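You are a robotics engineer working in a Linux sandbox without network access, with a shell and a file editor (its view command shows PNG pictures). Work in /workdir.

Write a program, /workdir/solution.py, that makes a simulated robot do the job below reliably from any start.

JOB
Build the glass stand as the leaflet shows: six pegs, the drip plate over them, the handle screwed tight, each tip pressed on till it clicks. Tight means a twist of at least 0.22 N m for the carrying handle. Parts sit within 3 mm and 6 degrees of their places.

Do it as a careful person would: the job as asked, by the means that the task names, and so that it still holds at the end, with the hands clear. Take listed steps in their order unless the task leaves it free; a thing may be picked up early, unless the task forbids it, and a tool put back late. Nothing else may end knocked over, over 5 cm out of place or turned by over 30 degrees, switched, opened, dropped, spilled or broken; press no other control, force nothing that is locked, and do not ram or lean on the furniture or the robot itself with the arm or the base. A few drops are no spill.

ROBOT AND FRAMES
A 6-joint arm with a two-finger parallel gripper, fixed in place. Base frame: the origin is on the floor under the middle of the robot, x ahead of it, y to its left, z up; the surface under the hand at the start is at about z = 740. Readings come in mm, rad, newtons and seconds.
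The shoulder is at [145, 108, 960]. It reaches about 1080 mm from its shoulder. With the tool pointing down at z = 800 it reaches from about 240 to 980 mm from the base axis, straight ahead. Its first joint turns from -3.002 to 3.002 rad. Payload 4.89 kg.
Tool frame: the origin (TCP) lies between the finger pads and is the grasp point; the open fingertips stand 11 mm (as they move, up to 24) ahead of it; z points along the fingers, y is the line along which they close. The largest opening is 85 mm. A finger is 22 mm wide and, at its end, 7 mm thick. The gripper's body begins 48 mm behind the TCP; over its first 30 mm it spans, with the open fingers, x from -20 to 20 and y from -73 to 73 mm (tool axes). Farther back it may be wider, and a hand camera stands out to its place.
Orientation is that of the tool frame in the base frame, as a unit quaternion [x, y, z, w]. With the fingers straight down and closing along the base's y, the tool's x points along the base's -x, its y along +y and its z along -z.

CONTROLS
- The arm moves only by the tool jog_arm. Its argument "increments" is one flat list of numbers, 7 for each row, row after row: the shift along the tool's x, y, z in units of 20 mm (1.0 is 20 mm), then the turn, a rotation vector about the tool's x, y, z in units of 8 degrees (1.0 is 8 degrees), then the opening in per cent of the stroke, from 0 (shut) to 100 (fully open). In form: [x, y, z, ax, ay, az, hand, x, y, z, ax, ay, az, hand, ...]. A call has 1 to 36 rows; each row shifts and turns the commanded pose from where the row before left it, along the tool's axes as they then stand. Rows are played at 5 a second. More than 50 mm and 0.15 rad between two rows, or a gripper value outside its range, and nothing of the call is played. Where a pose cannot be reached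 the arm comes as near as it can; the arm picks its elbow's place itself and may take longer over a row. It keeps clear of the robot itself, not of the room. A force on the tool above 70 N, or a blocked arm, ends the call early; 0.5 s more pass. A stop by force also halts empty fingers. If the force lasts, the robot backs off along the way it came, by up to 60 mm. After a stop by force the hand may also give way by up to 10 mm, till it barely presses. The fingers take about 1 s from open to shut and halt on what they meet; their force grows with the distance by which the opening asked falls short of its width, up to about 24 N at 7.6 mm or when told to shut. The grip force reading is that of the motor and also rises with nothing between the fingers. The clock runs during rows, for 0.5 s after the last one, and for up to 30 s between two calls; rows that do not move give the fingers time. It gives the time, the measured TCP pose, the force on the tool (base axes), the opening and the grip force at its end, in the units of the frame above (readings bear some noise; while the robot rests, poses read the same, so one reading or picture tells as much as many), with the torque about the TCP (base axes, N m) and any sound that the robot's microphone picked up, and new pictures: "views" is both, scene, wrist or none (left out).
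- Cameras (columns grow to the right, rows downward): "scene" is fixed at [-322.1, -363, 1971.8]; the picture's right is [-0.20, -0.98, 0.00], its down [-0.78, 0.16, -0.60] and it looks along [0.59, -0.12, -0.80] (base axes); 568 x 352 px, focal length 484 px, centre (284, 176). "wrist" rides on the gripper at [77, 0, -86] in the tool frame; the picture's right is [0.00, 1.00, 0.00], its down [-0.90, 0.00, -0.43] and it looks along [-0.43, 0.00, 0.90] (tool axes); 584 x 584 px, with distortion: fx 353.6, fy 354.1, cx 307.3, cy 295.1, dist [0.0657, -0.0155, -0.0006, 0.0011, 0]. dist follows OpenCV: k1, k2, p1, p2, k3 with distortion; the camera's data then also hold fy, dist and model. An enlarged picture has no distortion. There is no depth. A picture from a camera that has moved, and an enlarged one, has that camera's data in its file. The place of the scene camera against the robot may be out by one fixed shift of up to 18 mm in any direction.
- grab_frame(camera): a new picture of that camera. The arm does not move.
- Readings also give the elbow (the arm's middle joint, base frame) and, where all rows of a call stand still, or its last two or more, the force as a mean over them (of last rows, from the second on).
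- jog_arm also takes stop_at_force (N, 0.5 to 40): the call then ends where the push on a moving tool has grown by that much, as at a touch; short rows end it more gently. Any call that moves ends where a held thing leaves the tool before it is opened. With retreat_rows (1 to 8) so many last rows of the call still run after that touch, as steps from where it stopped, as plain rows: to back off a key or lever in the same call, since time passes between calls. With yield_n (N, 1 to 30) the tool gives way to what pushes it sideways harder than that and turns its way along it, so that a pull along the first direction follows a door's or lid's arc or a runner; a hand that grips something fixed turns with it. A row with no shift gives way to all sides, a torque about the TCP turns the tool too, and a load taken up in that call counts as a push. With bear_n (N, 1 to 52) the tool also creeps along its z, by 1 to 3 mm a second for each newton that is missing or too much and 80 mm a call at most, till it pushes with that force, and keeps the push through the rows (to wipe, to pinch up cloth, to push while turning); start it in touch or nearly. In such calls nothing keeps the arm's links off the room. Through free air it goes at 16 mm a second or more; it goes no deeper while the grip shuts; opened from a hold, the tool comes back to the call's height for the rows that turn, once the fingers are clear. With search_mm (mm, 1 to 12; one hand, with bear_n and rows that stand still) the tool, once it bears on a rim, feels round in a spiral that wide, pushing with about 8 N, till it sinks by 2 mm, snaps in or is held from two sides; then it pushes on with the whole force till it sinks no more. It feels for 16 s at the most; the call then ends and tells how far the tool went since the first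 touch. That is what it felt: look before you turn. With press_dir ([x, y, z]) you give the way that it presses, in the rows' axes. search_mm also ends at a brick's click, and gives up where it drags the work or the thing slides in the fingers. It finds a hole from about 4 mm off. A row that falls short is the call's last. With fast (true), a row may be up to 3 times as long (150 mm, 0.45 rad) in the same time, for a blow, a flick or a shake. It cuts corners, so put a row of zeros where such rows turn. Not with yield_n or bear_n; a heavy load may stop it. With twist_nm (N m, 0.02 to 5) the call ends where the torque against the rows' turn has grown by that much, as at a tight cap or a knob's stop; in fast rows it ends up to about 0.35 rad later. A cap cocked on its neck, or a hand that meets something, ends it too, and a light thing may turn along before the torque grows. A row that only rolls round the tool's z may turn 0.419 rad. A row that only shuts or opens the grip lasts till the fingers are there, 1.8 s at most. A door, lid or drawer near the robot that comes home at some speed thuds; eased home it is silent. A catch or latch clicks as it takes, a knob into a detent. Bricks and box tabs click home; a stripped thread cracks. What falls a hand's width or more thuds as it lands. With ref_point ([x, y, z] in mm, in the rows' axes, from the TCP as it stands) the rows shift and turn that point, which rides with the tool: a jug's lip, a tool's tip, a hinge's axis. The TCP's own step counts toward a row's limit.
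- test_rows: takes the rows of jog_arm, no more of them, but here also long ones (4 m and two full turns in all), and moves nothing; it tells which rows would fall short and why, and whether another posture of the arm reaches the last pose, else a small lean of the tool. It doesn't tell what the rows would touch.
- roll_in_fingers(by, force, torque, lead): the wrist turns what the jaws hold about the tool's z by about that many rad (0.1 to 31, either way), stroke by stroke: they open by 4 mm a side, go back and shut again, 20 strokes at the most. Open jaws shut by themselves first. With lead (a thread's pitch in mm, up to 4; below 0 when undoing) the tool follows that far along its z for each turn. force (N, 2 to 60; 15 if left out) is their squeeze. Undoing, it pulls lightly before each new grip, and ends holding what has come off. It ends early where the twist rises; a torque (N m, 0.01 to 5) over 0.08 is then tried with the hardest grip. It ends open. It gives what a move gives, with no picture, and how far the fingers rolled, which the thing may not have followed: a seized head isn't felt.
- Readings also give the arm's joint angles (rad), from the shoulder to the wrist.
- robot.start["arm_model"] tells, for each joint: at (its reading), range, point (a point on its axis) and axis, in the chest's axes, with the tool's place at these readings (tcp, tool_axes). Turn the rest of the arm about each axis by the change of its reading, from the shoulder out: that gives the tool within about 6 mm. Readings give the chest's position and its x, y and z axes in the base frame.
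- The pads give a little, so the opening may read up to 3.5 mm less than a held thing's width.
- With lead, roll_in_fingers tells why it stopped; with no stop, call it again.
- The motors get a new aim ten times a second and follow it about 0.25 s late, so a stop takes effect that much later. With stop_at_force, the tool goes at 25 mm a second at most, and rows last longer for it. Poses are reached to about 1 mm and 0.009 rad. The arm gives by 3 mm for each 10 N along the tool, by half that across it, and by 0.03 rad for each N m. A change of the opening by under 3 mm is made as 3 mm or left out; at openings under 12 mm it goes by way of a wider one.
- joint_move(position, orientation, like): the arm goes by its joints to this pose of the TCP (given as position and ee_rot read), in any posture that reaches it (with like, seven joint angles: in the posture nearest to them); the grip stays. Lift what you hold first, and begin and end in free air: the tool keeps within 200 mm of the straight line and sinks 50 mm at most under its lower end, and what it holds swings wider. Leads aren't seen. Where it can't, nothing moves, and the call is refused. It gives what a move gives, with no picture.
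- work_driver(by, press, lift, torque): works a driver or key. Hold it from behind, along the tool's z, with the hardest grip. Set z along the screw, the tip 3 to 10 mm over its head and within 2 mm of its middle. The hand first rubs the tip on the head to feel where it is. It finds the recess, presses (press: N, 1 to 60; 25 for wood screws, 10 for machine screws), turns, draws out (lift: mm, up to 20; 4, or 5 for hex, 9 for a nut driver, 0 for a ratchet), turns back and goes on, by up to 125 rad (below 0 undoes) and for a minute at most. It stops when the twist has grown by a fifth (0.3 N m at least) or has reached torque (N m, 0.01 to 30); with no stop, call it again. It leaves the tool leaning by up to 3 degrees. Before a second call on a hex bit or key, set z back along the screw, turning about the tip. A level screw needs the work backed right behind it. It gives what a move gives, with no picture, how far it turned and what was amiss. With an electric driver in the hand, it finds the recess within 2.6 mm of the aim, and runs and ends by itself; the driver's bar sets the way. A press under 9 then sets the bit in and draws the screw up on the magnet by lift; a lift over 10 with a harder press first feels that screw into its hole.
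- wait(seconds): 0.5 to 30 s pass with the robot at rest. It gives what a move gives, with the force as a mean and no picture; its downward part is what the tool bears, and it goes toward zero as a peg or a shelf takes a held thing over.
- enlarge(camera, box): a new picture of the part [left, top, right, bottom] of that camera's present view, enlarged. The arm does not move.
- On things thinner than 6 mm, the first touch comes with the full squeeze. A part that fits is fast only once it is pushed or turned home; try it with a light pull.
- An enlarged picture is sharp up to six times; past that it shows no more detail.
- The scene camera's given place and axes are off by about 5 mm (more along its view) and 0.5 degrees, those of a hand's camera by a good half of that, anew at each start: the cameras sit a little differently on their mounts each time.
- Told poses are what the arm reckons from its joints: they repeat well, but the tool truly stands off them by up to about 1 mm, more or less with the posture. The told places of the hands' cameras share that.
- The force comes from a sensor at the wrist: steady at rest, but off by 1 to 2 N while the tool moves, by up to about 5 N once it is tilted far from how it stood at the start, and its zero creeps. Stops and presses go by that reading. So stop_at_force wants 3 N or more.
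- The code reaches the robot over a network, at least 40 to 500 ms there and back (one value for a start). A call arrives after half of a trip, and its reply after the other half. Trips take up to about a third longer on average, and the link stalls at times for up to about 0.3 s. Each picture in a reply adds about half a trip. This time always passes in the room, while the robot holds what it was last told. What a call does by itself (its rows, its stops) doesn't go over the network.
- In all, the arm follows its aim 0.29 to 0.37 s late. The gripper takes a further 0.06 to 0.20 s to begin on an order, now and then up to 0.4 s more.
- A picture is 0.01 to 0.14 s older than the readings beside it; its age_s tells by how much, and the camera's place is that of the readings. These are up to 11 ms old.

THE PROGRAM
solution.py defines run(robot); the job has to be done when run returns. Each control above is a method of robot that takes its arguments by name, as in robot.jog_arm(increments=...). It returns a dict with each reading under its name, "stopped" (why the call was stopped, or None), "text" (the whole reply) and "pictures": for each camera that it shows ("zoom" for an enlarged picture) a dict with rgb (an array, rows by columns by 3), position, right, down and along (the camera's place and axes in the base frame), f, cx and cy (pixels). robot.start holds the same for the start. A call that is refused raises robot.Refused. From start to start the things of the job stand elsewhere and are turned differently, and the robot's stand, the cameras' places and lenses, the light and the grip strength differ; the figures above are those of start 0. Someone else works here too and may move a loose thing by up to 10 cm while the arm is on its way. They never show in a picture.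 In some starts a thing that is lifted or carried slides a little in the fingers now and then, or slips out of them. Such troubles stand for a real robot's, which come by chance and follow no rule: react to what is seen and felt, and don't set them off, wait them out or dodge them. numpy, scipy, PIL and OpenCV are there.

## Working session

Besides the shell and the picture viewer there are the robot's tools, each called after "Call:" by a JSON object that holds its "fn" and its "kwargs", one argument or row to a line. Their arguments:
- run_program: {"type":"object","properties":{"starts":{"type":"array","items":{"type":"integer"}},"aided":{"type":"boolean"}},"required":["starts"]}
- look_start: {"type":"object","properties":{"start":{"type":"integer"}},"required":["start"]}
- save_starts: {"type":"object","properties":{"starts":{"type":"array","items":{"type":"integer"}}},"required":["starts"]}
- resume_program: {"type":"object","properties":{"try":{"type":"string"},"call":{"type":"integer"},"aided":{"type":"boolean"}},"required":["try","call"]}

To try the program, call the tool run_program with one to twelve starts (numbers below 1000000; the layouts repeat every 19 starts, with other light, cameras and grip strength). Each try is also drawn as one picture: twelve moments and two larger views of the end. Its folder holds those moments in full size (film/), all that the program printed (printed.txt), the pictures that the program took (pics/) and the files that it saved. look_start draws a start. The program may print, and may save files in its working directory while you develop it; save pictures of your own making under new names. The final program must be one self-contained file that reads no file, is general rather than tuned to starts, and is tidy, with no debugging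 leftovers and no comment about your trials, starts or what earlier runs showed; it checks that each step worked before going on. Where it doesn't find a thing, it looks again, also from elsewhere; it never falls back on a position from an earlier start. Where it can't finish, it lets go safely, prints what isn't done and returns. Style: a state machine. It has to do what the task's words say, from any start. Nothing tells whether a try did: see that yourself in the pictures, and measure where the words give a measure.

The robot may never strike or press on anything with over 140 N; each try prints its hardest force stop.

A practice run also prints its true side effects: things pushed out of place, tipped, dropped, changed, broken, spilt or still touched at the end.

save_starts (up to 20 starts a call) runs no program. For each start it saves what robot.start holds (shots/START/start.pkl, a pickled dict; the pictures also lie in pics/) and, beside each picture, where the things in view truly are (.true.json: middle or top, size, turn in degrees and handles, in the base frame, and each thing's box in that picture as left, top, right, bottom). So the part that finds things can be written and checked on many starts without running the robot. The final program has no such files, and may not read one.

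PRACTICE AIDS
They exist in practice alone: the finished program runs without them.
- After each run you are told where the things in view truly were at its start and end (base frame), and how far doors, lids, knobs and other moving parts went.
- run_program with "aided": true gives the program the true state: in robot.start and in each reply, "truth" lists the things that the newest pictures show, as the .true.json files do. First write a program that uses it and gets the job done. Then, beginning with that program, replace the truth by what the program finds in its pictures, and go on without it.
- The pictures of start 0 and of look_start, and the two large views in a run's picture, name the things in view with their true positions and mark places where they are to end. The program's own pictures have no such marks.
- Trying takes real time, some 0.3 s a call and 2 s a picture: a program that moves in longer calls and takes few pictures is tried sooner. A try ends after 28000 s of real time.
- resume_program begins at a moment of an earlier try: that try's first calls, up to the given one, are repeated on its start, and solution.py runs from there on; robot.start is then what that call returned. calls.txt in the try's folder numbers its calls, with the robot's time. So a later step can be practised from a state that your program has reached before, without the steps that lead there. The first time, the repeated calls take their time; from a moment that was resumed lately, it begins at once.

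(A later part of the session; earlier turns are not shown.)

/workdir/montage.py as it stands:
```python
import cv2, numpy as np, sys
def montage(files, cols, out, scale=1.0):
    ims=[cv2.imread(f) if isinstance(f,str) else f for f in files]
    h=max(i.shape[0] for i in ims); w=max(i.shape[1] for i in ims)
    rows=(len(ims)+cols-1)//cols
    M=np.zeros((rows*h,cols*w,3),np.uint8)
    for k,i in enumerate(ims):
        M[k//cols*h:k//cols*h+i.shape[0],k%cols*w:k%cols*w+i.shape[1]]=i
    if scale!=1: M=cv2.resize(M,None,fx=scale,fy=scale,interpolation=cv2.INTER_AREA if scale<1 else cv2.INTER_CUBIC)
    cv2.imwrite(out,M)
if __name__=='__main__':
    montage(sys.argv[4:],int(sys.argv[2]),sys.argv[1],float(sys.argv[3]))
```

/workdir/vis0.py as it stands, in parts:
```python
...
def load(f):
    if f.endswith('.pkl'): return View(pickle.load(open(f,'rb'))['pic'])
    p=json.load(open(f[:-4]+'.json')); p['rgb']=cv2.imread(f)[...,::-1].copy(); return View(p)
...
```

Call:
{"fn": "run_program", "kwargs": {
  "starts": [274,275,276,277,278,279,280,281,282,283,284,285]
}}

```text
start 274: the program ran to its end; ended at 873 s after 386 calls; force stops 0; side effects: none; picture: runs/038_start274/film.png
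truly, at the start (base frame, mm): chrome peg middle [328.0, -518.0, 813.0], turned -135.0 degrees; chrome peg middle [292.0, -554.0, 813.0], turned -135.0 degrees; chrome peg middle [257.0, -589.0, 813.0], turned -135.0 degrees; chrome peg middle [363.0, -554.0, 813.0], turned -135.0 degrees; chrome peg middle [328.0, -589.0, 813.0], turned -135.0 degrees; chrome peg middle [292.0, -624.0, 813.0], turned -135.0 degrees; drip plate middle [610.0, -76.0, 752.0], turned -155.0 degrees; carrying handle middle [371.0, -207.0, 758.0], turned -1.0 degrees; peg tip middle [70.0, -588.0, 750.0], turned 72.0 degrees; peg tip middle [340.0, -683.0, 750.0], turned -137.0 degrees; peg tip middle [300.0, -288.0, 750.0], turned 171.0 degrees; peg tip middle [333.0, -446.0, 750.0], turned -72.0 degrees; peg tip middle [264.0, -336.0, 750.0], turned 29.0 degrees; peg tip middle [293.0, -402.0, 750.0], turned 53.0 degrees; glass stand base middle [458.0, -359.0, 771.0], turned -135.0 degrees
truly, at the end (base frame, mm): chrome peg middle [522.0, -295.0, 813.0], turned -135.0 degrees; chrome peg middle [545.0, -382.0, 813.0], turned -135.0 degrees; chrome peg middle [482.0, -446.0, 813.0], turned -135.0 degrees; chrome peg middle [435.0, -272.0, 813.0], turned -148.0 degrees; chrome peg middle [371.0, -336.0, 813.0], turned -135.0 degrees; chrome peg middle [395.0, -422.0, 813.0], turned -145.0 degrees; drip plate middle [458.0, -359.0, 778.0], turned -135.0 degrees; carrying handle middle [458.0, -359.0, 865.0], turned 89.0 degrees; peg tip middle [371.0, -336.0, 878.0], turned 88.0 degrees; peg tip middle [435.0, -272.0, 878.0], turned 148.0 degrees; peg tip middle [522.0, -295.0, 878.0], turned -68.0 degrees; peg tip middle [545.0, -382.0, 878.0], turned -147.0 degrees; peg tip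 middle [395.0, -422.0, 878.0], turned -155.0 degrees; peg tip middle [482.0, -446.0, 878.0], turned -7.0 degrees
The handle is screwed down with 0.42 N m.
The glass stand is built.

start 275: the program ran to its end; ended at 794 s after 387 calls; force stops 0; side effects: none; picture: runs/038_start275/film.png
truly, at the start (base frame, mm): chrome peg middle [433.0, -554.0, 813.0], turned -135.0 degrees; chrome peg middle [398.0, -589.0, 813.0], turned -135.0 degrees; chrome peg middle [363.0, -624.0, 813.0], turned -135.0 degrees; chrome peg middle [469.0, -589.0, 813.0], turned -135.0 degrees; chrome peg middle [433.0, -624.0, 813.0], turned -135.0 degrees; chrome peg middle [398.0, -660.0, 813.0], turned -135.0 degrees; drip plate middle [664.0, -128.0, 752.0], turned -120.0 degrees; carrying handle middle [366.0, -280.0, 758.0], turned -152.0 degrees; peg tip middle [243.0, -456.0, 750.0], turned 104.0 degrees; peg tip middle [382.0, -718.0, 750.0], turned 138.0 degrees; peg tip middle [413.0, -339.0, 750.0], turned -148.0 degrees; peg tip middle [382.0, -410.0, 750.0], turned -50.0 degrees; peg tip middle [331.0, -535.0, 750.0], turned -163.0 degrees; glass stand base middle [564.0, -395.0, 771.0], turned -135.0 degrees
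truly, at the end (base frame, mm): chrome peg middle [627.0, -331.0, 813.0], turned -135.0 degrees; chrome peg middle [651.0, -418.0, 813.0], turned -135.0 degrees; chrome peg middle [587.0, -482.0, 813.0], turned -135.0 degrees; chrome peg middle [540.0, -308.0, 813.0], turned -135.0 degrees; chrome peg middle [477.0, -372.0, 813.0], turned -135.0 degrees; chrome peg middle [500.0, -458.0, 813.0], turned -135.0 degrees; drip plate middle [564.0, -395.0, 778.0], turned -135.0 degrees; carrying handle middle [564.0, -395.0, 865.0], turned -165.0 degrees; peg tip middle [500.0, -458.0, 878.0], turned -76.0 degrees; peg tip middle [540.0, -308.0, 878.0], turned 47.0 degrees; peg tip middle [477.0, -372.0, 878.0], turned 11.0 degrees; peg tip middle [651.0, -418.0, 878.0], turned 167.0 degrees; peg tip middle [587.0, -482.0, 878.0], turned -109.0 degrees; peg tip middle [627.0, -331.0, 878.0], turned -43.0 degrees
The handle is screwed down with 0.43 N m.
The glass stand is built.

start 276: the program ran to its end; ended at 786 s after 376 calls; force stops 0; side effects: none; picture: runs/038_start276/film.png
truly, at the start (base frame, mm): chrome peg middle [434.0, -624.0, 813.0], turned -135.0 degrees; chrome peg middle [398.0, -660.0, 813.0], turned -135.0 degrees; chrome peg middle [363.0, -695.0, 813.0], turned -135.0 degrees; chrome peg middle [469.0, -660.0, 813.0], turned -135.0 degrees; chrome peg middle [434.0, -695.0, 813.0], turned -135.0 degrees; chrome peg middle [398.0, -730.0, 813.0], turned -135.0 degrees; drip plate middle [796.0, -284.0, 752.0], turned -46.0 degrees; carrying handle middle [604.0, -185.0, 758.0], turned -87.0 degrees; peg tip middle [528.0, -727.0, 750.0], turned -21.0 degrees; peg tip middle [384.0, -572.0, 750.0], turned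 56.0 degrees; peg tip middle [361.0, -482.0, 750.0], turned -166.0 degrees; peg tip middle [272.0, -631.0, 750.0], turned 78.0 degrees; peg tip middle [425.0, -377.0, 750.0], turned 15.0 degrees; peg tip middle [171.0, -592.0, 750.0], turned -155.0 degrees
truly, at the end (base frame, mm): chrome peg middle [628.0, -401.0, 813.0], turned -135.0 degrees; chrome peg middle [651.0, -488.0, 813.0], turned -135.0 degrees; chrome peg middle [588.0, -552.0, 813.0], turned -135.0 degrees; chrome peg middle [541.0, -378.0, 813.0], turned -135.0 degrees; chrome peg middle [477.0, -442.0, 813.0], turned -135.0 degrees; chrome peg middle [500.0, -529.0, 813.0], turned -135.0 degrees; drip plate middle [563.0, -465.0, 778.0], turned -75.0 degrees; carrying handle middle [564.0, -465.0, 865.0], turned -160.0 degrees; peg tip middle [500.0, -529.0, 878.0], turned 157.0 degrees; peg tip middle [628.0, -401.0, 878.0], turned 175.0 degrees; peg tip middle [588.0, -552.0, 878.0], turned 130.0 degrees; peg tip middle [541.0, -378.0, 878.0], turned 3.0 degrees; peg tip middle [651.0, -488.0, 878.0], turned 1.0 degrees; peg tip middle [477.0, -442.0, 878.0], turned -140.0 degrees
The handle is screwed down with 0.45 N m.
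The glass stand is built.

start 277: the program ran to its end; ended at 727 s after 371 calls; force stops 0; side effects: none; picture: runs/038_start277/film.png
truly, at the start (base frame, mm): chrome peg middle [469.0, -518.0, 813.0], turned -135.0 degrees; chrome peg middle [434.0, -553.0, 813.0], turned -135.0 degrees; chrome peg middle [398.0, -589.0, 813.0], turned -135.0 degrees; chrome peg middle [504.0, -553.0, 813.0], turned -135.0 degrees; chrome peg middle [469.0, -589.0, 813.0], turned -135.0 degrees; chrome peg middle [434.0, -624.0, 813.0], turned -135.0 degrees; drip plate middle [862.0, -132.0, 752.0], turned 64.0 degrees; carrying handle middle [537.0, -212.0, 758.0], turned -5.0 degrees; peg tip middle [413.0, -333.0, 750.0], turned 124.0 degrees; peg tip middle [550.0, -530.0, 750.0], turned -89.0 degrees; peg tip middle [592.0, -638.0, 750.0], turned -51.0 degrees; peg tip middle [410.0, -251.0, 750.0], turned 53.0 degrees; peg tip middle [689.0, -484.0, 750.0], turned 32.0 degrees; peg tip middle [530.0, -714.0, 750.0], turned -57.0 degrees; glass stand base middle [600.0, -359.0, 771.0], turned -135.0 degrees
truly, at the end (base frame, mm): chrome peg middle [663.0, -295.0, 813.0], turned -135.0 degrees; chrome peg middle [686.0, -382.0, 813.0], turned -135.0 degrees; chrome peg middle [623.0, -446.0, 813.0], turned -135.0 degrees; chrome peg middle [576.0, -272.0, 813.0], turned -135.0 degrees; chrome peg middle [513.0, -336.0, 813.0], turned -135.0 degrees; chrome peg middle [536.0, -422.0, 813.0], turned -135.0 degrees; drip plate middle [599.0, -359.0, 778.0], turned 45.0 degrees; carrying handle middle [600.0, -359.0, 865.0], turned 106.0 degrees; peg tip middle [663.0, -295.0, 878.0], turned -116.0 degrees; peg tip middle [623.0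, -446.0, 878.0], turned 167.0 degrees; peg tip middle [576.0, -272.0, 878.0], turned -127.0 degrees; peg tip middle [536.0, -422.0, 878.0], turned -126.0 degrees; peg tip middle [686.0, -382.0, 878.0], turned -88.0 degrees; peg tip middle [513.0, -336.0, 878.0], turned -41.0 degrees
The handle is screwed down with 0.48 N m.
The glass stand is built.

start 278: the program ran to its end; ended at 819 s after 369 calls; force stops 0; side effects: none; picture: runs/038_start278/film.png
truly, at the start (base frame, mm): chrome peg middle [363.0, -554.0, 813.0], turned -135.0 degrees; chrome peg middle [327.0, -589.0, 813.0], turned -135.0 degrees; chrome peg middle [292.0, -624.0, 813.0], turned -135.0 degrees; chrome peg middle [398.0, -589.0, 813.0], turned -135.0 degrees; chrome peg middle [363.0, -624.0, 813.0], turned -135.0 degrees; chrome peg middle [327.0, -660.0, 813.0], turned -135.0 degrees; drip plate middle [653.0, -159.0, 752.0], turned -147.0 degrees; carrying handle middle [278.0, -466.0, 758.0], turned 80.0 degrees; peg tip middle [442.0, -710.0, 750.0], turned -45.0 degrees; peg tip middle [371.0, -247.0, 750.0], turned -177.0 degrees; peg tip middle [211.0, -549.0, 750.0], turned 38.0 degrees; peg tip middle [151.0, -515.0, 750.0], turned -85.0 degrees; peg tip middle [168.0, -401.0, 750.0], turned 146.0 degrees; peg tip middle [324.0, -325.0, 750.0], turned 83.0 degrees; glass stand base middle [494.0, -395.0, 771.0], turned -135.0 degrees; leaflet middle [670.0, -672.0, 873.0], turned -135.0 degrees
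truly, at the end (base frame, mm): chrome peg middle [557.0, -331.0, 813.0], turned -135.0 degrees; chrome peg middle [580.0, -418.0, 813.0], turned -135.0 degrees; chrome peg middle [516.0, -482.0, 813.0], turned -135.0 degrees; chrome peg middle [470.0, -308.0, 813.0], turned -135.0 degrees; chrome peg middle [407.0, -372.0, 813.0], turned -135.0 degrees; chrome peg middle [430.0, -459.0, 813.0], turned -135.0 degrees; drip plate middle [494.0, -395.0, 778.0], turned -135.0 degrees; carrying handle middle [493.0, -395.0, 865.0], turned -159.0 degrees; peg tip middle [557.0, -331.0, 878.0], turned 64.0 degrees; peg tip middle [517.0, -482.0, 878.0], turned 123.0 degrees; peg tip middle [430.0, -458.0, 878.0], turned -155.0 degrees; peg tip middle [407.0, -372.0, 878.0], turned -70.0 degrees; peg tip middle [470.0, -308.0, 878.0], turned 72.0 degrees; peg tip middle [580.0, -418.0, 878.0], turned 54.0 degrees
The handle is screwed down with 0.51 N m.
The glass stand is built.

start 279: the program ran to its end; ended at 855 s after 366 calls; force stops 0; side effects: none; picture: runs/038_start279/film.png
truly, at the start (base frame, mm): chrome peg middle [363.0, -554.0, 813.0], turned -135.0 degrees; chrome peg middle [327.0, -589.0, 813.0], turned -135.0 degrees; chrome peg middle [292.0, -624.0, 813.0], turned -135.0 degrees; chrome peg middle [398.0, -589.0, 813.0], turned -135.0 degrees; chrome peg middle [363.0, -624.0, 813.0], turned -135.0 degrees; chrome peg middle [327.0, -660.0, 813.0], turned -135.0 degrees; drip plate middle [716.0, -102.0, 752.0], turned -179.0 degrees; carrying handle middle [563.0, -239.0, 815.0], turned -143.0 degrees; peg tip middle [450.0, -181.0, 750.0], turned -21.0 degrees; peg tip middle [217.0, -670.0, 750.0], turned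 -156.0 degrees; peg tip middle [325.0, -262.0, 750.0], turned 48.0 degrees; peg tip middle [155.0, -527.0, 750.0], turned 61.0 degrees; peg tip middle [291.0, -417.0, 750.0], turned 125.0 degrees; peg tip middle [161.0, -594.0, 750.0], turned -128.0 degrees; glass stand base middle [494.0, -395.0, 771.0], turned -135.0 degrees; leaflet middle [726.0, -553.0, 873.0], turned -151.0 degrees
truly, at the end (base frame, mm): chrome peg middle [557.0, -331.0, 813.0], turned -135.0 degrees; chrome peg middle [580.0, -418.0, 813.0], turned -135.0 degrees; chrome peg middle [517.0, -482.0, 813.0], turned -135.0 degrees; chrome peg middle [470.0, -308.0, 813.0], turned -135.0 degrees; chrome peg middle [406.0, -371.0, 813.0], turned -135.0 degrees; chrome peg middle [430.0, -458.0, 813.0], turned -135.0 degrees; drip plate middle [493.0, -395.0, 778.0], turned 165.0 degrees; carrying handle middle [494.0, -395.0, 865.0], turned -143.0 degrees; peg tip middle [557.0, -331.0, 878.0], turned 99.0 degrees; peg tip middle [406.0, -371.0, 878.0], turned -140.0 degrees; peg tip middle [517.0, -482.0, 878.0], turned -11.0 degrees; peg tip middle [430.0, -458.0, 878.0], turned -119.0 degrees; peg tip middle [580.0, -418.0, 878.0], turned 95.0 degrees; peg tip middle [470.0, -308.0, 878.0], turned 158.0 degrees
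The handle is screwed down with 0.47 N m.
The glass stand is built.

start 280: the program ran to its end; ended at 811 s after 370 calls; force stops 0; side effects: none; picture: runs/038_start280/film.png
truly, at the start (base frame, mm): chrome peg middle [434.0, -553.0, 813.0], turned -135.0 degrees; chrome peg middle [398.0, -589.0, 813.0], turned -135.0 degrees; chrome peg middle [363.0, -624.0, 813.0], turned -135.0 degrees; chrome peg middle [469.0, -589.0, 813.0], turned -135.0 degrees; chrome peg middle [434.0, -624.0, 813.0], turned -135.0 degrees; chrome peg middle [398.0, -660.0, 813.0], turned -135.0 degrees; drip plate middle [783.0, -129.0, 752.0], turned -50.0 degrees; carrying handle middle [696.0, -282.0, 758.0], turned 107.0 degrees; peg tip middle [233.0, -513.0, 750.0], turned 150.0 degrees; peg tip middle [317.0, -471.0, 750.0], turned 40.0 degrees; peg tip middle [303.0, -364.0, 750.0], turned -167.0 degrees; peg tip middle [548.0, -595.0, 750.0], turned 168.0 degrees; peg tip middle [394.0, -276.0, 750.0], turned 105.0 degrees; peg tip middle [282.0, -418.0, 750.0], turned -72.0 degrees; glass stand base middle [564.0, -394.0, 771.0], turned -135.0 degrees
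truly, at the end (base frame, mm): chrome peg middle [628.0, -331.0, 813.0], turned -135.0 degrees; chrome peg middle [651.0, -418.0, 813.0], turned -135.0 degrees; chrome peg middle [588.0, -481.0, 813.0], turned -135.0 degrees; chrome peg middle [541.0, -308.0, 813.0], turned -134.0 degrees; chrome peg middle [478.0, -371.0, 813.0], turned -135.0 degrees; chrome peg middle [501.0, -458.0, 813.0], turned -135.0 degrees; drip plate middle [565.0, -394.0, 778.0], turned -75.0 degrees; carrying handle middle [564.0, -394.0, 865.0], turned -166.0 degrees; peg tip middle [478.0, -371.0, 878.0], turned 165.0 degrees; peg tip middle [628.0, -331.0, 878.0], turned 159.0 degrees; peg tip middle [501.0, -458.0, 878.0], turned 13.0 degrees; peg tip middle [651.0, -418.0, 878.0], turned 139.0 degrees; peg tip middle [588.0, -481.0, 878.0], turned 44.0 degrees; peg tip middle [541.0, -308.0, 878.0], turned -146.0 degrees
The handle is screwed down with 0.38 N m.
The glass stand is built.

start 281: the program ran to its end; ended at 756 s after 399 calls; force stops 0; side effects: none; picture: runs/038_start281/film.png
truly, at the start (base frame, mm): chrome peg middle [433.0, -624.0, 813.0], turned -135.0 degrees; chrome peg middle [398.0, -660.0, 813.0], turned -135.0 degrees; chrome peg middle [363.0, -695.0, 813.0], turned -135.0 degrees; chrome peg middle [469.0, -660.0, 813.0], turned -135.0 degrees; chrome peg middle [433.0, -695.0, 813.0], turned -135.0 degrees; chrome peg middle [398.0, -730.0, 813.0], turned -135.0 degrees; drip plate middle [775.0, -157.0, 752.0], turned 126.0 degrees; carrying handle middle [515.0, -266.0, 758.0], turned 87.0 degrees; peg tip middle [218.0, -656.0, 750.0], turned -126.0 degrees; peg tip middle [345.0, -417.0, 750.0], turned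 -156.0 degrees; peg tip middle [262.0, -554.0, 750.0], turned -144.0 degrees; peg tip middle [607.0, -640.0, 750.0], turned -14.0 degrees; peg tip middle [501.0, -729.0, 750.0], turned -173.0 degrees; peg tip middle [278.0, -674.0, 750.0], turned 45.0 degrees; glass stand base middle [564.0, -465.0, 771.0], turned -135.0 degrees; leaflet middle [743.0, -735.0, 873.0], turned -142.0 degrees
truly, at the end (base frame, mm): chrome peg middle [628.0, -402.0, 813.0], turned -135.0 degrees; chrome peg middle [651.0, -488.0, 813.0], turned -135.0 degrees; chrome peg middle [587.0, -552.0, 813.0], turned -136.0 degrees; chrome peg middle [541.0, -378.0, 813.0], turned -135.0 degrees; chrome peg middle [477.0, -442.0, 813.0], turned -136.0 degrees; chrome peg middle [500.0, -529.0, 813.0], turned -136.0 degrees; drip plate middle [565.0, -464.0, 778.0], turned 105.0 degrees; carrying handle middle [564.0, -465.0, 865.0], turned -177.0 degrees; peg tip middle [477.0, -442.0, 878.0], turned -112.0 degrees; peg tip middle [587.0, -552.0, 878.0], turned 144.0 degrees; peg tip middle [541.0, -378.0, 878.0], turned 126.0 degrees; peg tip middle [651.0, -488.0, 878.0], turned -43.0 degrees; peg tip middle [628.0, -402.0, 878.0], turned -54.0 degrees; peg tip middle [500.0, -529.0, 878.0], turned -104.0 degrees
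The handle is screwed down with 0.48 N m.
fetch: the tip is no longer where it was seen
The glass stand is built.

start 282: the program ran to its end; ended at 865 s after 398 calls; force stops 0; side effects: none; picture: runs/038_start282/film.png
truly, at the start (base frame, mm): chrome peg middle [434.0, -553.0, 813.0], turned -135.0 degrees; chrome peg middle [398.0, -589.0, 813.0], turned -135.0 degrees; chrome peg middle [363.0, -624.0, 813.0], turned -135.0 degrees; chrome peg middle [469.0, -589.0, 813.0], turned -135.0 degrees; chrome peg middle [434.0, -624.0, 813.0], turned -135.0 degrees; chrome peg middle [398.0, -660.0, 813.0], turned -135.0 degrees; drip plate middle [745.0, -101.0, 752.0], turned 148.0 degrees; carrying handle middle [459.0, -207.0, 758.0], turned 86.0 degrees; peg tip middle [420.0, -725.0, 750.0], turned -106.0 degrees; peg tip middle [228.0, -447.0, 750.0], turned -14.0 degrees; peg tip middle [689.0, -511.0, 750.0], turned -92.0 degrees; peg tip middle [368.0, -397.0, 750.0], turned -64.0 degrees; peg tip middle [428.0, -492.0, 750.0], turned -33.0 degrees; peg tip middle [492.0, -702.0, 750.0], turned -170.0 degrees; glass stand base middle [564.0, -394.0, 771.0], turned -135.0 degrees
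truly, at the end (base frame, mm): chrome peg middle [628.0, -330.0, 813.0], turned -135.0 degrees; chrome peg middle [651.0, -417.0, 813.0], turned -135.0 degrees; chrome peg middle [588.0, -481.0, 813.0], turned -135.0 degrees; chrome peg middle [541.0, -307.0, 813.0], turned -135.0 degrees; chrome peg middle [477.0, -371.0, 813.0], turned -135.0 degrees; chrome peg middle [501.0, -458.0, 813.0], turned -135.0 degrees; drip plate middle [564.0, -394.0, 778.0], turned 165.0 degrees; carrying handle middle [564.0, -394.0, 865.0], turned -163.0 degrees; peg tip middle [541.0, -307.0, 878.0], turned 44.0 degrees; peg tip middle [477.0, -371.0, 878.0], turned 74.0 degrees; peg tip middle [588.0, -481.0, 878.0], turned 178.0 degrees; peg tip middle [651.0, -417.0, 878.0], turned -124.0 degrees; peg tip middle [501.0, -458.0, 878.0], turned 10.0 degrees
The handle is screwed down with 0.41 N m.
fetch: the tip is no longer where it was seen
The glass stand is built.

start 283: the program ran to its end; ended at 719 s after 383 calls; force stops 0; side effects: none; picture: runs/038_start283/film.png
truly, at the start (base frame, mm): chrome peg middle [469.0, -589.0, 813.0], turned -135.0 degrees; chrome peg middle [434.0, -624.0, 813.0], turned -135.0 degrees; chrome peg middle [398.0, -660.0, 813.0], turned -135.0 degrees; chrome peg middle [504.0, -624.0, 813.0], turned -135.0 degrees; chrome peg middle [469.0, -660.0, 813.0], turned -135.0 degrees; chrome peg middle [434.0, -695.0, 813.0], turned -135.0 degrees; drip plate middle [870.0, -203.0, 752.0], turned -128.0 degrees; carrying handle middle [392.0, -332.0, 758.0], turned 23.0 degrees; peg tip middle [218.0, -643.0, 750.0], turned -92.0 degrees; peg tip middle [448.0, -493.0, 750.0], turned 57.0 degrees;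 peg tip middle [590.0, -651.0, 750.0], turned 38.0 degrees; peg tip middle [621.0, -245.0, 750.0], turned 0.0 degrees; peg tip middle [323.0, -556.0, 750.0], turned 69.0 degrees; peg tip middle [250.0, -480.0, 750.0], turned -25.0 degrees; glass stand base middle [600.0, -430.0, 771.0], turned -135.0 degrees
truly, at the end (base frame, mm): chrome peg middle [664.0, -368.0, 813.0], turned -136.0 degrees; chrome peg middle [686.0, -454.0, 813.0], turned -136.0 degrees; chrome peg middle [622.0, -517.0, 813.0], turned -136.0 degrees; chrome peg middle [577.0, -343.0, 813.0], turned -136.0 degrees; chrome peg middle [513.0, -406.0, 813.0], turned -135.0 degrees; chrome peg middle [535.0, -493.0, 813.0], turned -136.0 degrees; drip plate middle [599.0, -430.0, 778.0], turned -136.0 degrees; carrying handle middle [600.0, -430.0, 865.0], turned 72.0 degrees; peg tip middle [513.0, -406.0, 878.0], turned -78.0 degrees; peg tip middle [686.0, -455.0, 878.0], turned 26.0 degrees; peg tip middle [664.0, -368.0, 878.0], turned 157.0 degrees; peg tip middle [622.0, -517.0, 878.0], turned -60.0 degrees; peg tip middle [535.0, -493.0, 878.0], turned -112.0 degrees; peg tip middle [577.0, -343.0, 878.0], turned -100.0 degrees
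The handle is screwed down with 0.40 N m.
The glass stand is built.

start 284: the program ran to its end; ended at 725 s after 381 calls; force stops 0; side effects: none; picture: runs/038_start284/film.png
truly, at the start (base frame, mm): chrome peg middle [327.0, -589.0, 813.0], turned -135.0 degrees; chrome peg middle [292.0, -624.0, 813.0], turned -135.0 degrees; chrome peg middle [257.0, -660.0, 813.0], turned -135.0 degrees; chrome peg middle [363.0, -624.0, 813.0], turned -135.0 degrees; chrome peg middle [327.0, -660.0, 813.0], turned -135.0 degrees; chrome peg middle [292.0, -695.0, 813.0], turned -135.0 degrees; drip plate middle [722.0, -214.0, 752.0], turned 57.0 degrees; carrying handle middle [550.0, -152.0, 758.0], turned 48.0 degrees; peg tip middle [423.0, -252.0, 750.0], turned 146.0 degrees; peg tip middle [401.0, -777.0, 750.0], turned -78.0 degrees; peg tip middle [430.0, -734.0, 750.0], turned -12.0 degrees; peg tip middle [165.0, -741.0, 750.0], turned -100.0 degrees; peg tip middle [69.0, -522.0, 750.0], turned -30.0 degrees; peg tip middle [151.0, -659.0, 750.0], turned 14.0 degrees; glass stand base middle [458.0, -430.0, 771.0], turned -135.0 degrees
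truly, at the end (base frame, mm): chrome peg middle [521.0, -366.0, 813.0], turned -135.0 degrees; chrome peg middle [545.0, -453.0, 813.0], turned -134.0 degrees; chrome peg middle [481.0, -517.0, 813.0], turned -135.0 degrees; chrome peg middle [435.0, -343.0, 813.0], turned -135.0 degrees; chrome peg middle [371.0, -407.0, 813.0], turned -135.0 degrees; chrome peg middle [394.0, -494.0, 813.0], turned -134.0 degrees; drip plate middle [458.0, -429.0, 778.0], turned 45.0 degrees; carrying handle middle [458.0, -430.0, 865.0], turned -179.0 degrees; peg tip middle [545.0, -453.0, 878.0], turned 114.0 degrees; peg tip middle [521.0, -366.0, 878.0], turned 42.0 degrees; peg tip middle [481.0, -517.0, 878.0], turned -101.0 degrees; peg tip middle [371.0, -407.0, 878.0], turned -70.0 degrees; peg tip middle [435.0, -343.0, 878.0], turned -120.0 degrees; peg tip middle [394.0, -494.0, 878.0], turned -166.0 degrees
The handle is screwed down with 0.47 N m.
The glass stand is built.

start 285: the program ran to its end; ended at 756 s after 373 calls; force stops 0; side effects: none; picture: runs/038_start285/film.png
truly, at the start (base frame, mm): chrome peg middle [363.0, -624.0, 813.0], turned -135.0 degrees; chrome peg middle [328.0, -660.0, 813.0], turned -135.0 degrees; chrome peg middle [292.0, -695.0, 813.0], turned -135.0 degrees; chrome peg middle [398.0, -660.0, 813.0], turned -135.0 degrees; chrome peg middle [363.0, -695.0, 813.0], turned -135.0 degrees; chrome peg middle [328.0, -730.0, 813.0], turned -135.0 degrees; drip plate middle [831.0, -278.0, 752.0], turned -35.0 degrees; carrying handle middle [649.0, -358.0, 758.0], turned -30.0 degrees; peg tip middle [273.0, -464.0, 750.0], turned -64.0 degrees; peg tip middle [247.0, -573.0, 750.0], turned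 100.0 degrees; peg tip middle [373.0, -560.0, 750.0], turned 111.0 degrees; peg tip middle [393.0, -345.0, 750.0], turned -33.0 degrees; peg tip middle [316.0, -806.0, 750.0], turned -97.0 degrees; peg tip middle [213.0, -474.0, 750.0], turned -151.0 degrees
truly, at the end (base frame, mm): chrome peg middle [557.0, -402.0, 813.0], turned -135.0 degrees; chrome peg middle [580.0, -488.0, 813.0], turned -135.0 degrees; chrome peg middle [517.0, -552.0, 813.0], turned -135.0 degrees; chrome peg middle [470.0, -378.0, 813.0], turned -135.0 degrees; chrome peg middle [407.0, -442.0, 813.0], turned -135.0 degrees; chrome peg middle [430.0, -528.0, 813.0], turned -135.0 degrees; drip plate middle [494.0, -465.0, 778.0], turned -15.0 degrees; carrying handle middle [494.0, -465.0, 865.0], turned 89.0 degrees; peg tip middle [557.0, -402.0, 878.0], turned 58.0 degrees; peg tip middle [430.0, -528.0, 878.0], turned -80.0 degrees; peg tip middle [581.0, -488.0, 878.0], turned 51.0 degrees; peg tip middle [517.0, -552.0, 878.0], turned -94.0 degrees; peg tip middle [407.0, -442.0, 878.0], turned -52.0 degrees; peg tip middle [470.0, -378.0, 878.0], turned 119.0 degrees
The handle is screwed down with 0.46 N m.
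The glass stand is built.
```

```bash
cd /workdir; cat ends.py; ls runs | tail -14; ls runs/037_start264/film
```

```text
import sys,glob,os,cv2,numpy as np
ims=[]
for d in sys.argv[1:]:
    fs=sorted(glob.glob(f'/workdir/runs/{d}/pics/*wrist.png'),key=lambda f:int(os.path.basename(f).split('_')[0]))
    im=cv2.imread(fs[-2])[170:520,120:470].copy(); cv2.putText(im,d,(5,18),0,0.6,(255,255,255),2); ims.append(im)
while len(ims)%min(4,len(ims)): ims.append(ims[0]*0)
n=min(4,len(ims)); cv2.imwrite('/tmp/a.png',np.vstack([np.hstack(ims[i:i+n]) for i in range(0,len(ims),n)]))
037_start272
037_start273
038_start274
038_start275
038_start276
038_start277
038_start278
038_start279
038_start280
038_start281
038_start282
038_start283
038_start284
038_start285
00_0s.png
01_28s.png
02_57s.png
03_100s.png
04_130s.png
05_175s.png
06_222s.png
07_285s.png
08_362s.png
09_514s.png
10_644s.png
11_795s.png
```

```bash
cd /workdir; cat src/[a-y]_*.py | cmp - solution.py && cmp solution.py runs/038_start285/solution.py && echo "solution.py is the tested build"; cp solution.py old/solution_final2.py
cat > t89.py <<'E'
import glob,os,json,cv2,numpy as np
from montage import montage
def pics(d): return sorted((f for f in glob.glob(f'{d}/pics/*wrist.png') if not os.path.basename(f).startswith('000')),key=lambda f:int(os.path.basename(f).split('_')[0]))
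def tag(f,t):
    im=cv2.imread(f); cv2.putText(im,t,(8,36),0,1.1,(255,255,255),3); return im
ds=sorted(glob.glob('runs/03[78]_start*'))
montage([tag(pics(d)[-2],d[-3:]) for d in ds],6,'m1.png',0.42)
rows=[]
for d in ['037_start267','037_start268','037_start270','038_start281','038_start282']:
    fs=pics('runs/'+d); z=[json.load(open(f[:-3]+'json'))['position'][2] for f in fs]
    starts=[i for i in range(1,len(fs)-3) if z[i-1]<1170 and all(v>1170 for v in z[i:i+4])]
    k=3 if d.endswith('267') else 4
    a,b=starts[k-1],starts[k]; print(d,[os.path.basename(fs[i])[:3] for i in starts])
    rows+=[tag(fs[i],d[-3:]+' #'+os.path.basename(fs[i])[:3]) for i in (a+2,a+3,b-1,b+2,b+3)]
montage(rows,5,'m2.png',0.48)
E
python3 t89.py
```

```text
solution.py is the tested build
037_start267 ['039', '161', '194', '223', '315', '443']
037_start268 ['040', '162', '195', '287', '359', '427']
037_start270 ['039', '160', '195', '291', '405', '436']
038_start281 ['042', '165', '199', '291', '365', '434']
038_start282 ['041', '169', '205', '293', '384', '436']
```

View /workdir/runs/038_start282/film.png

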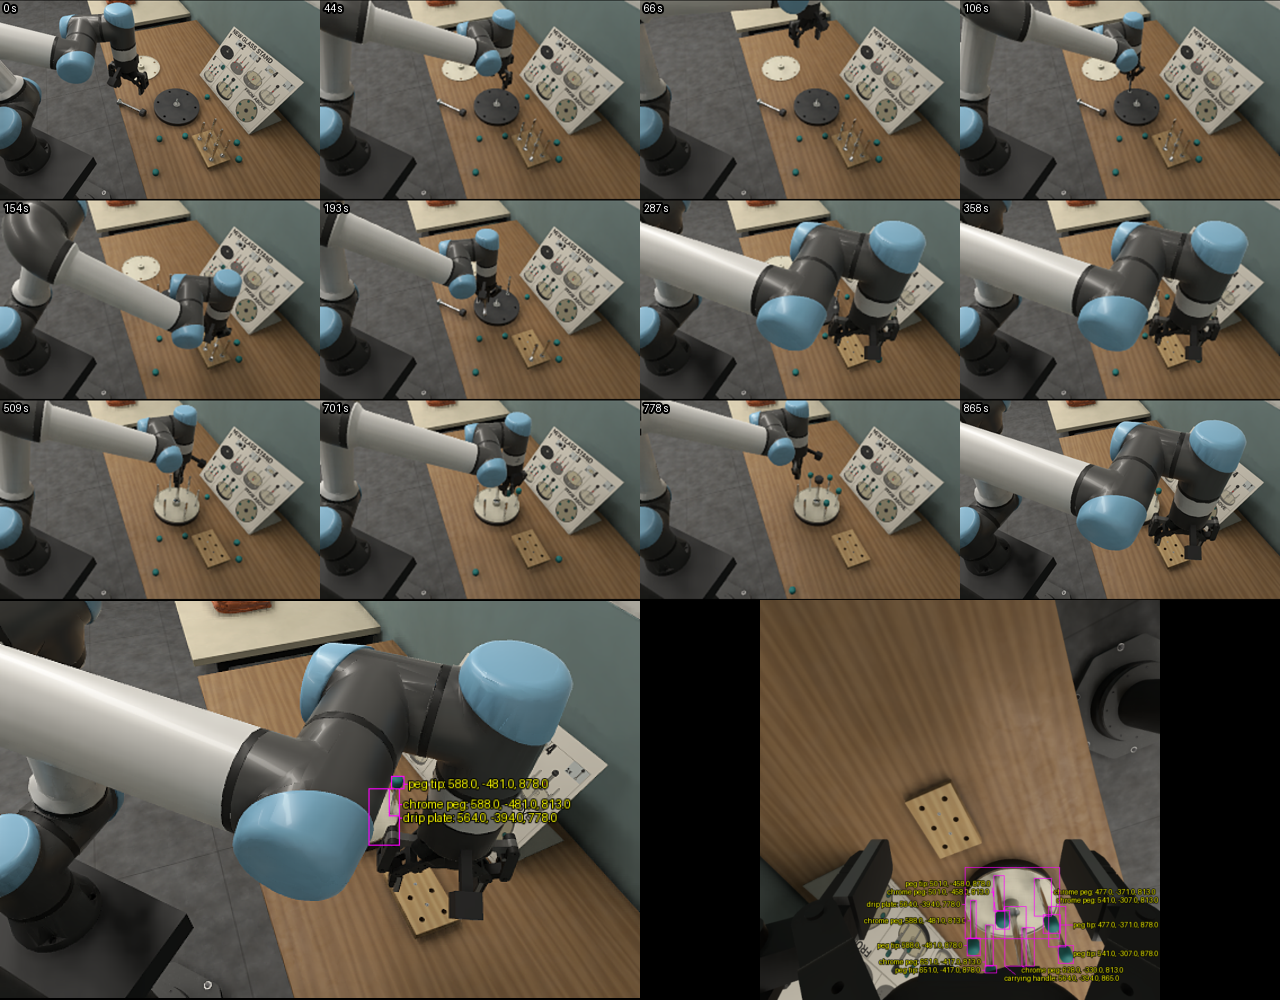

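View /workdir/m1.png

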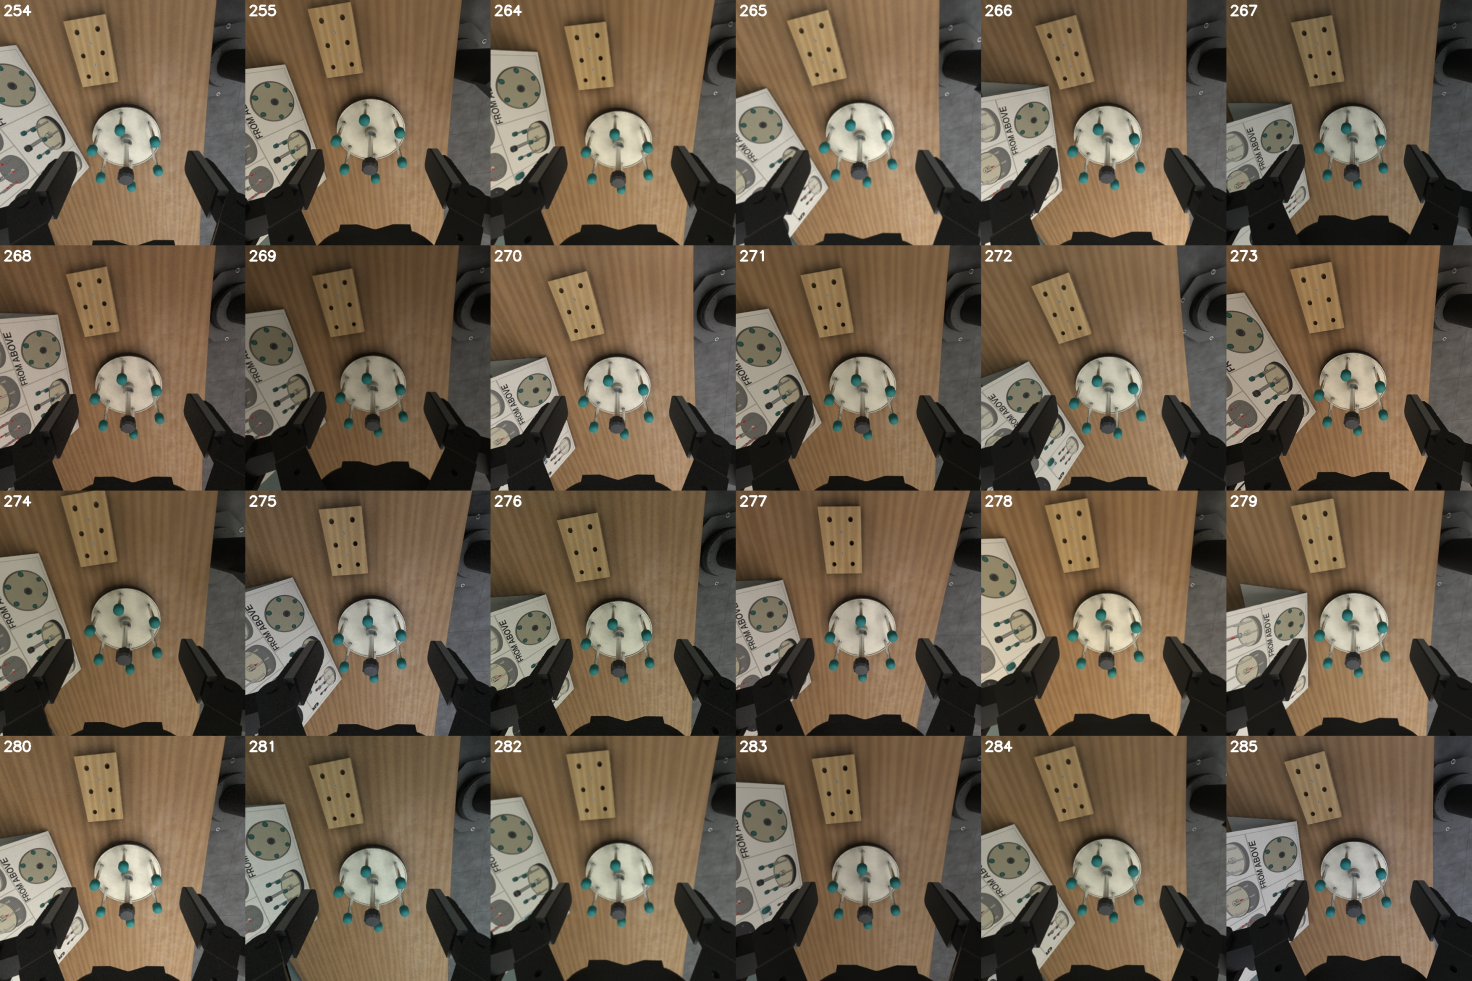

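View /workdir/m2.png

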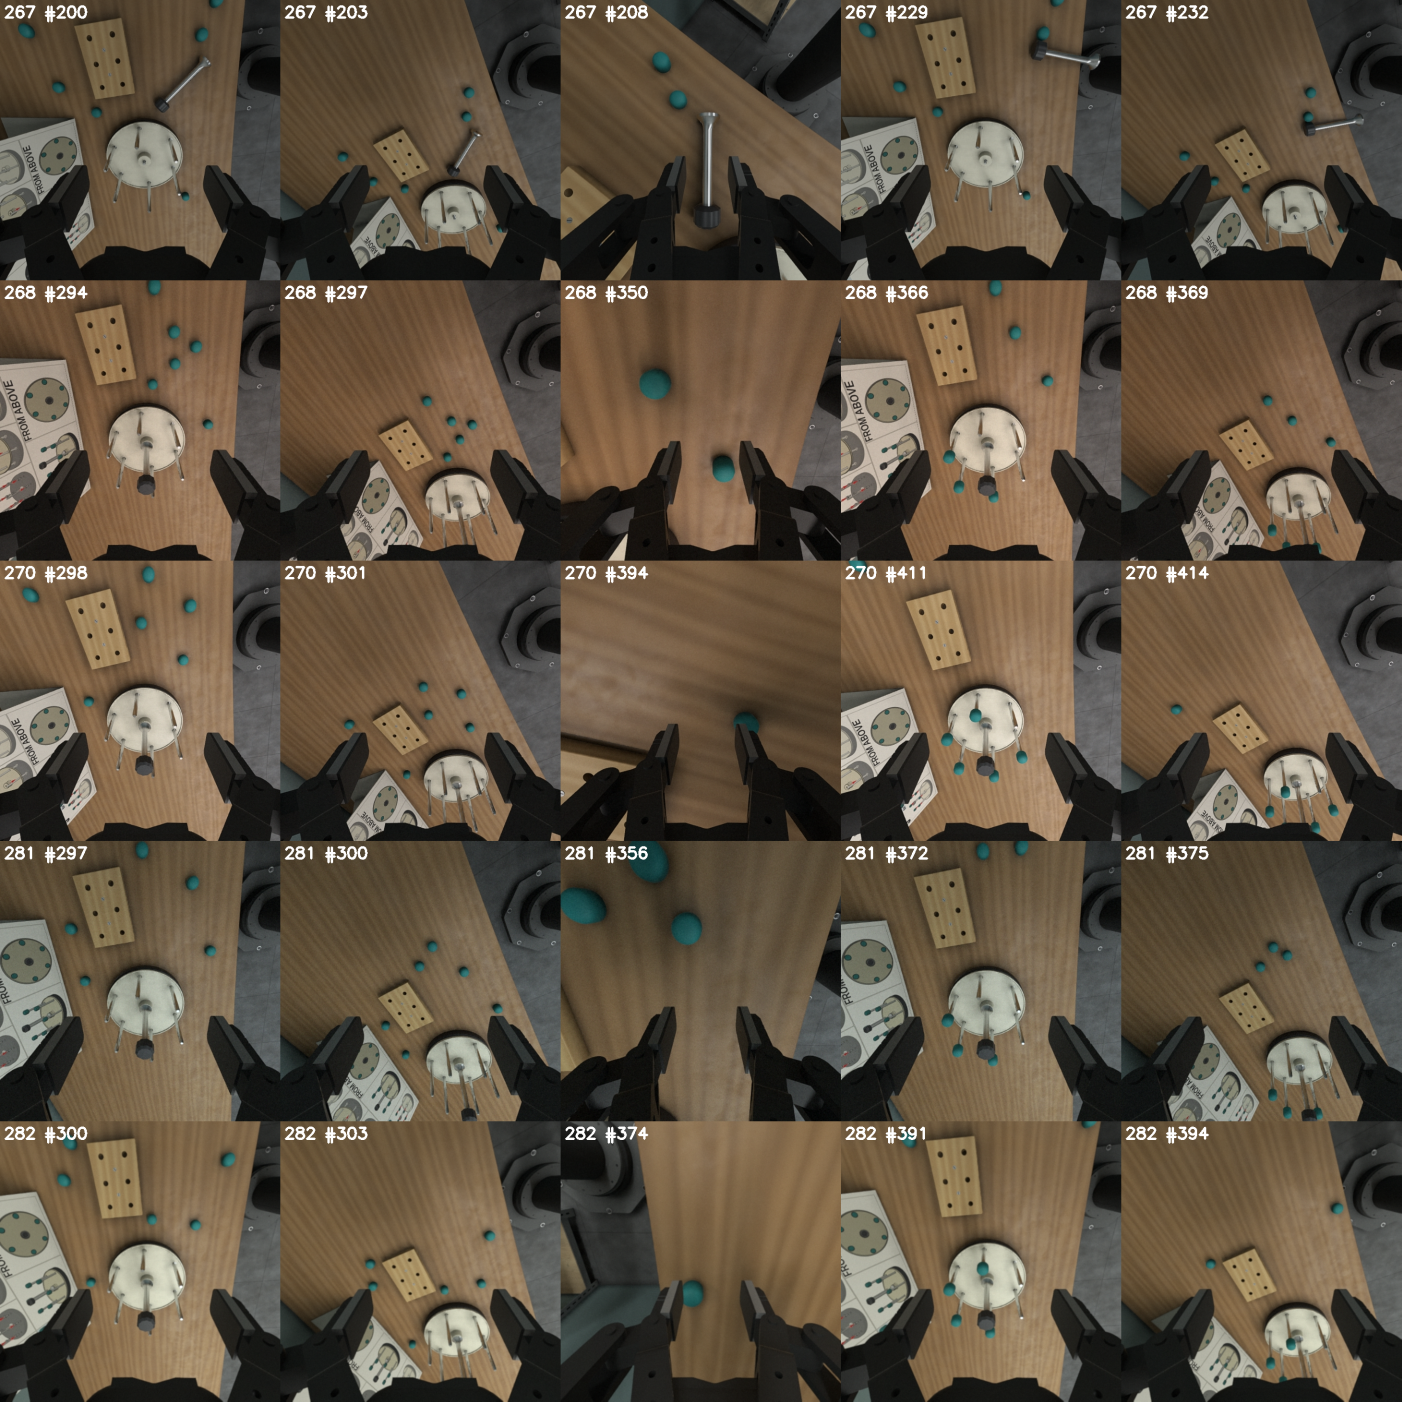

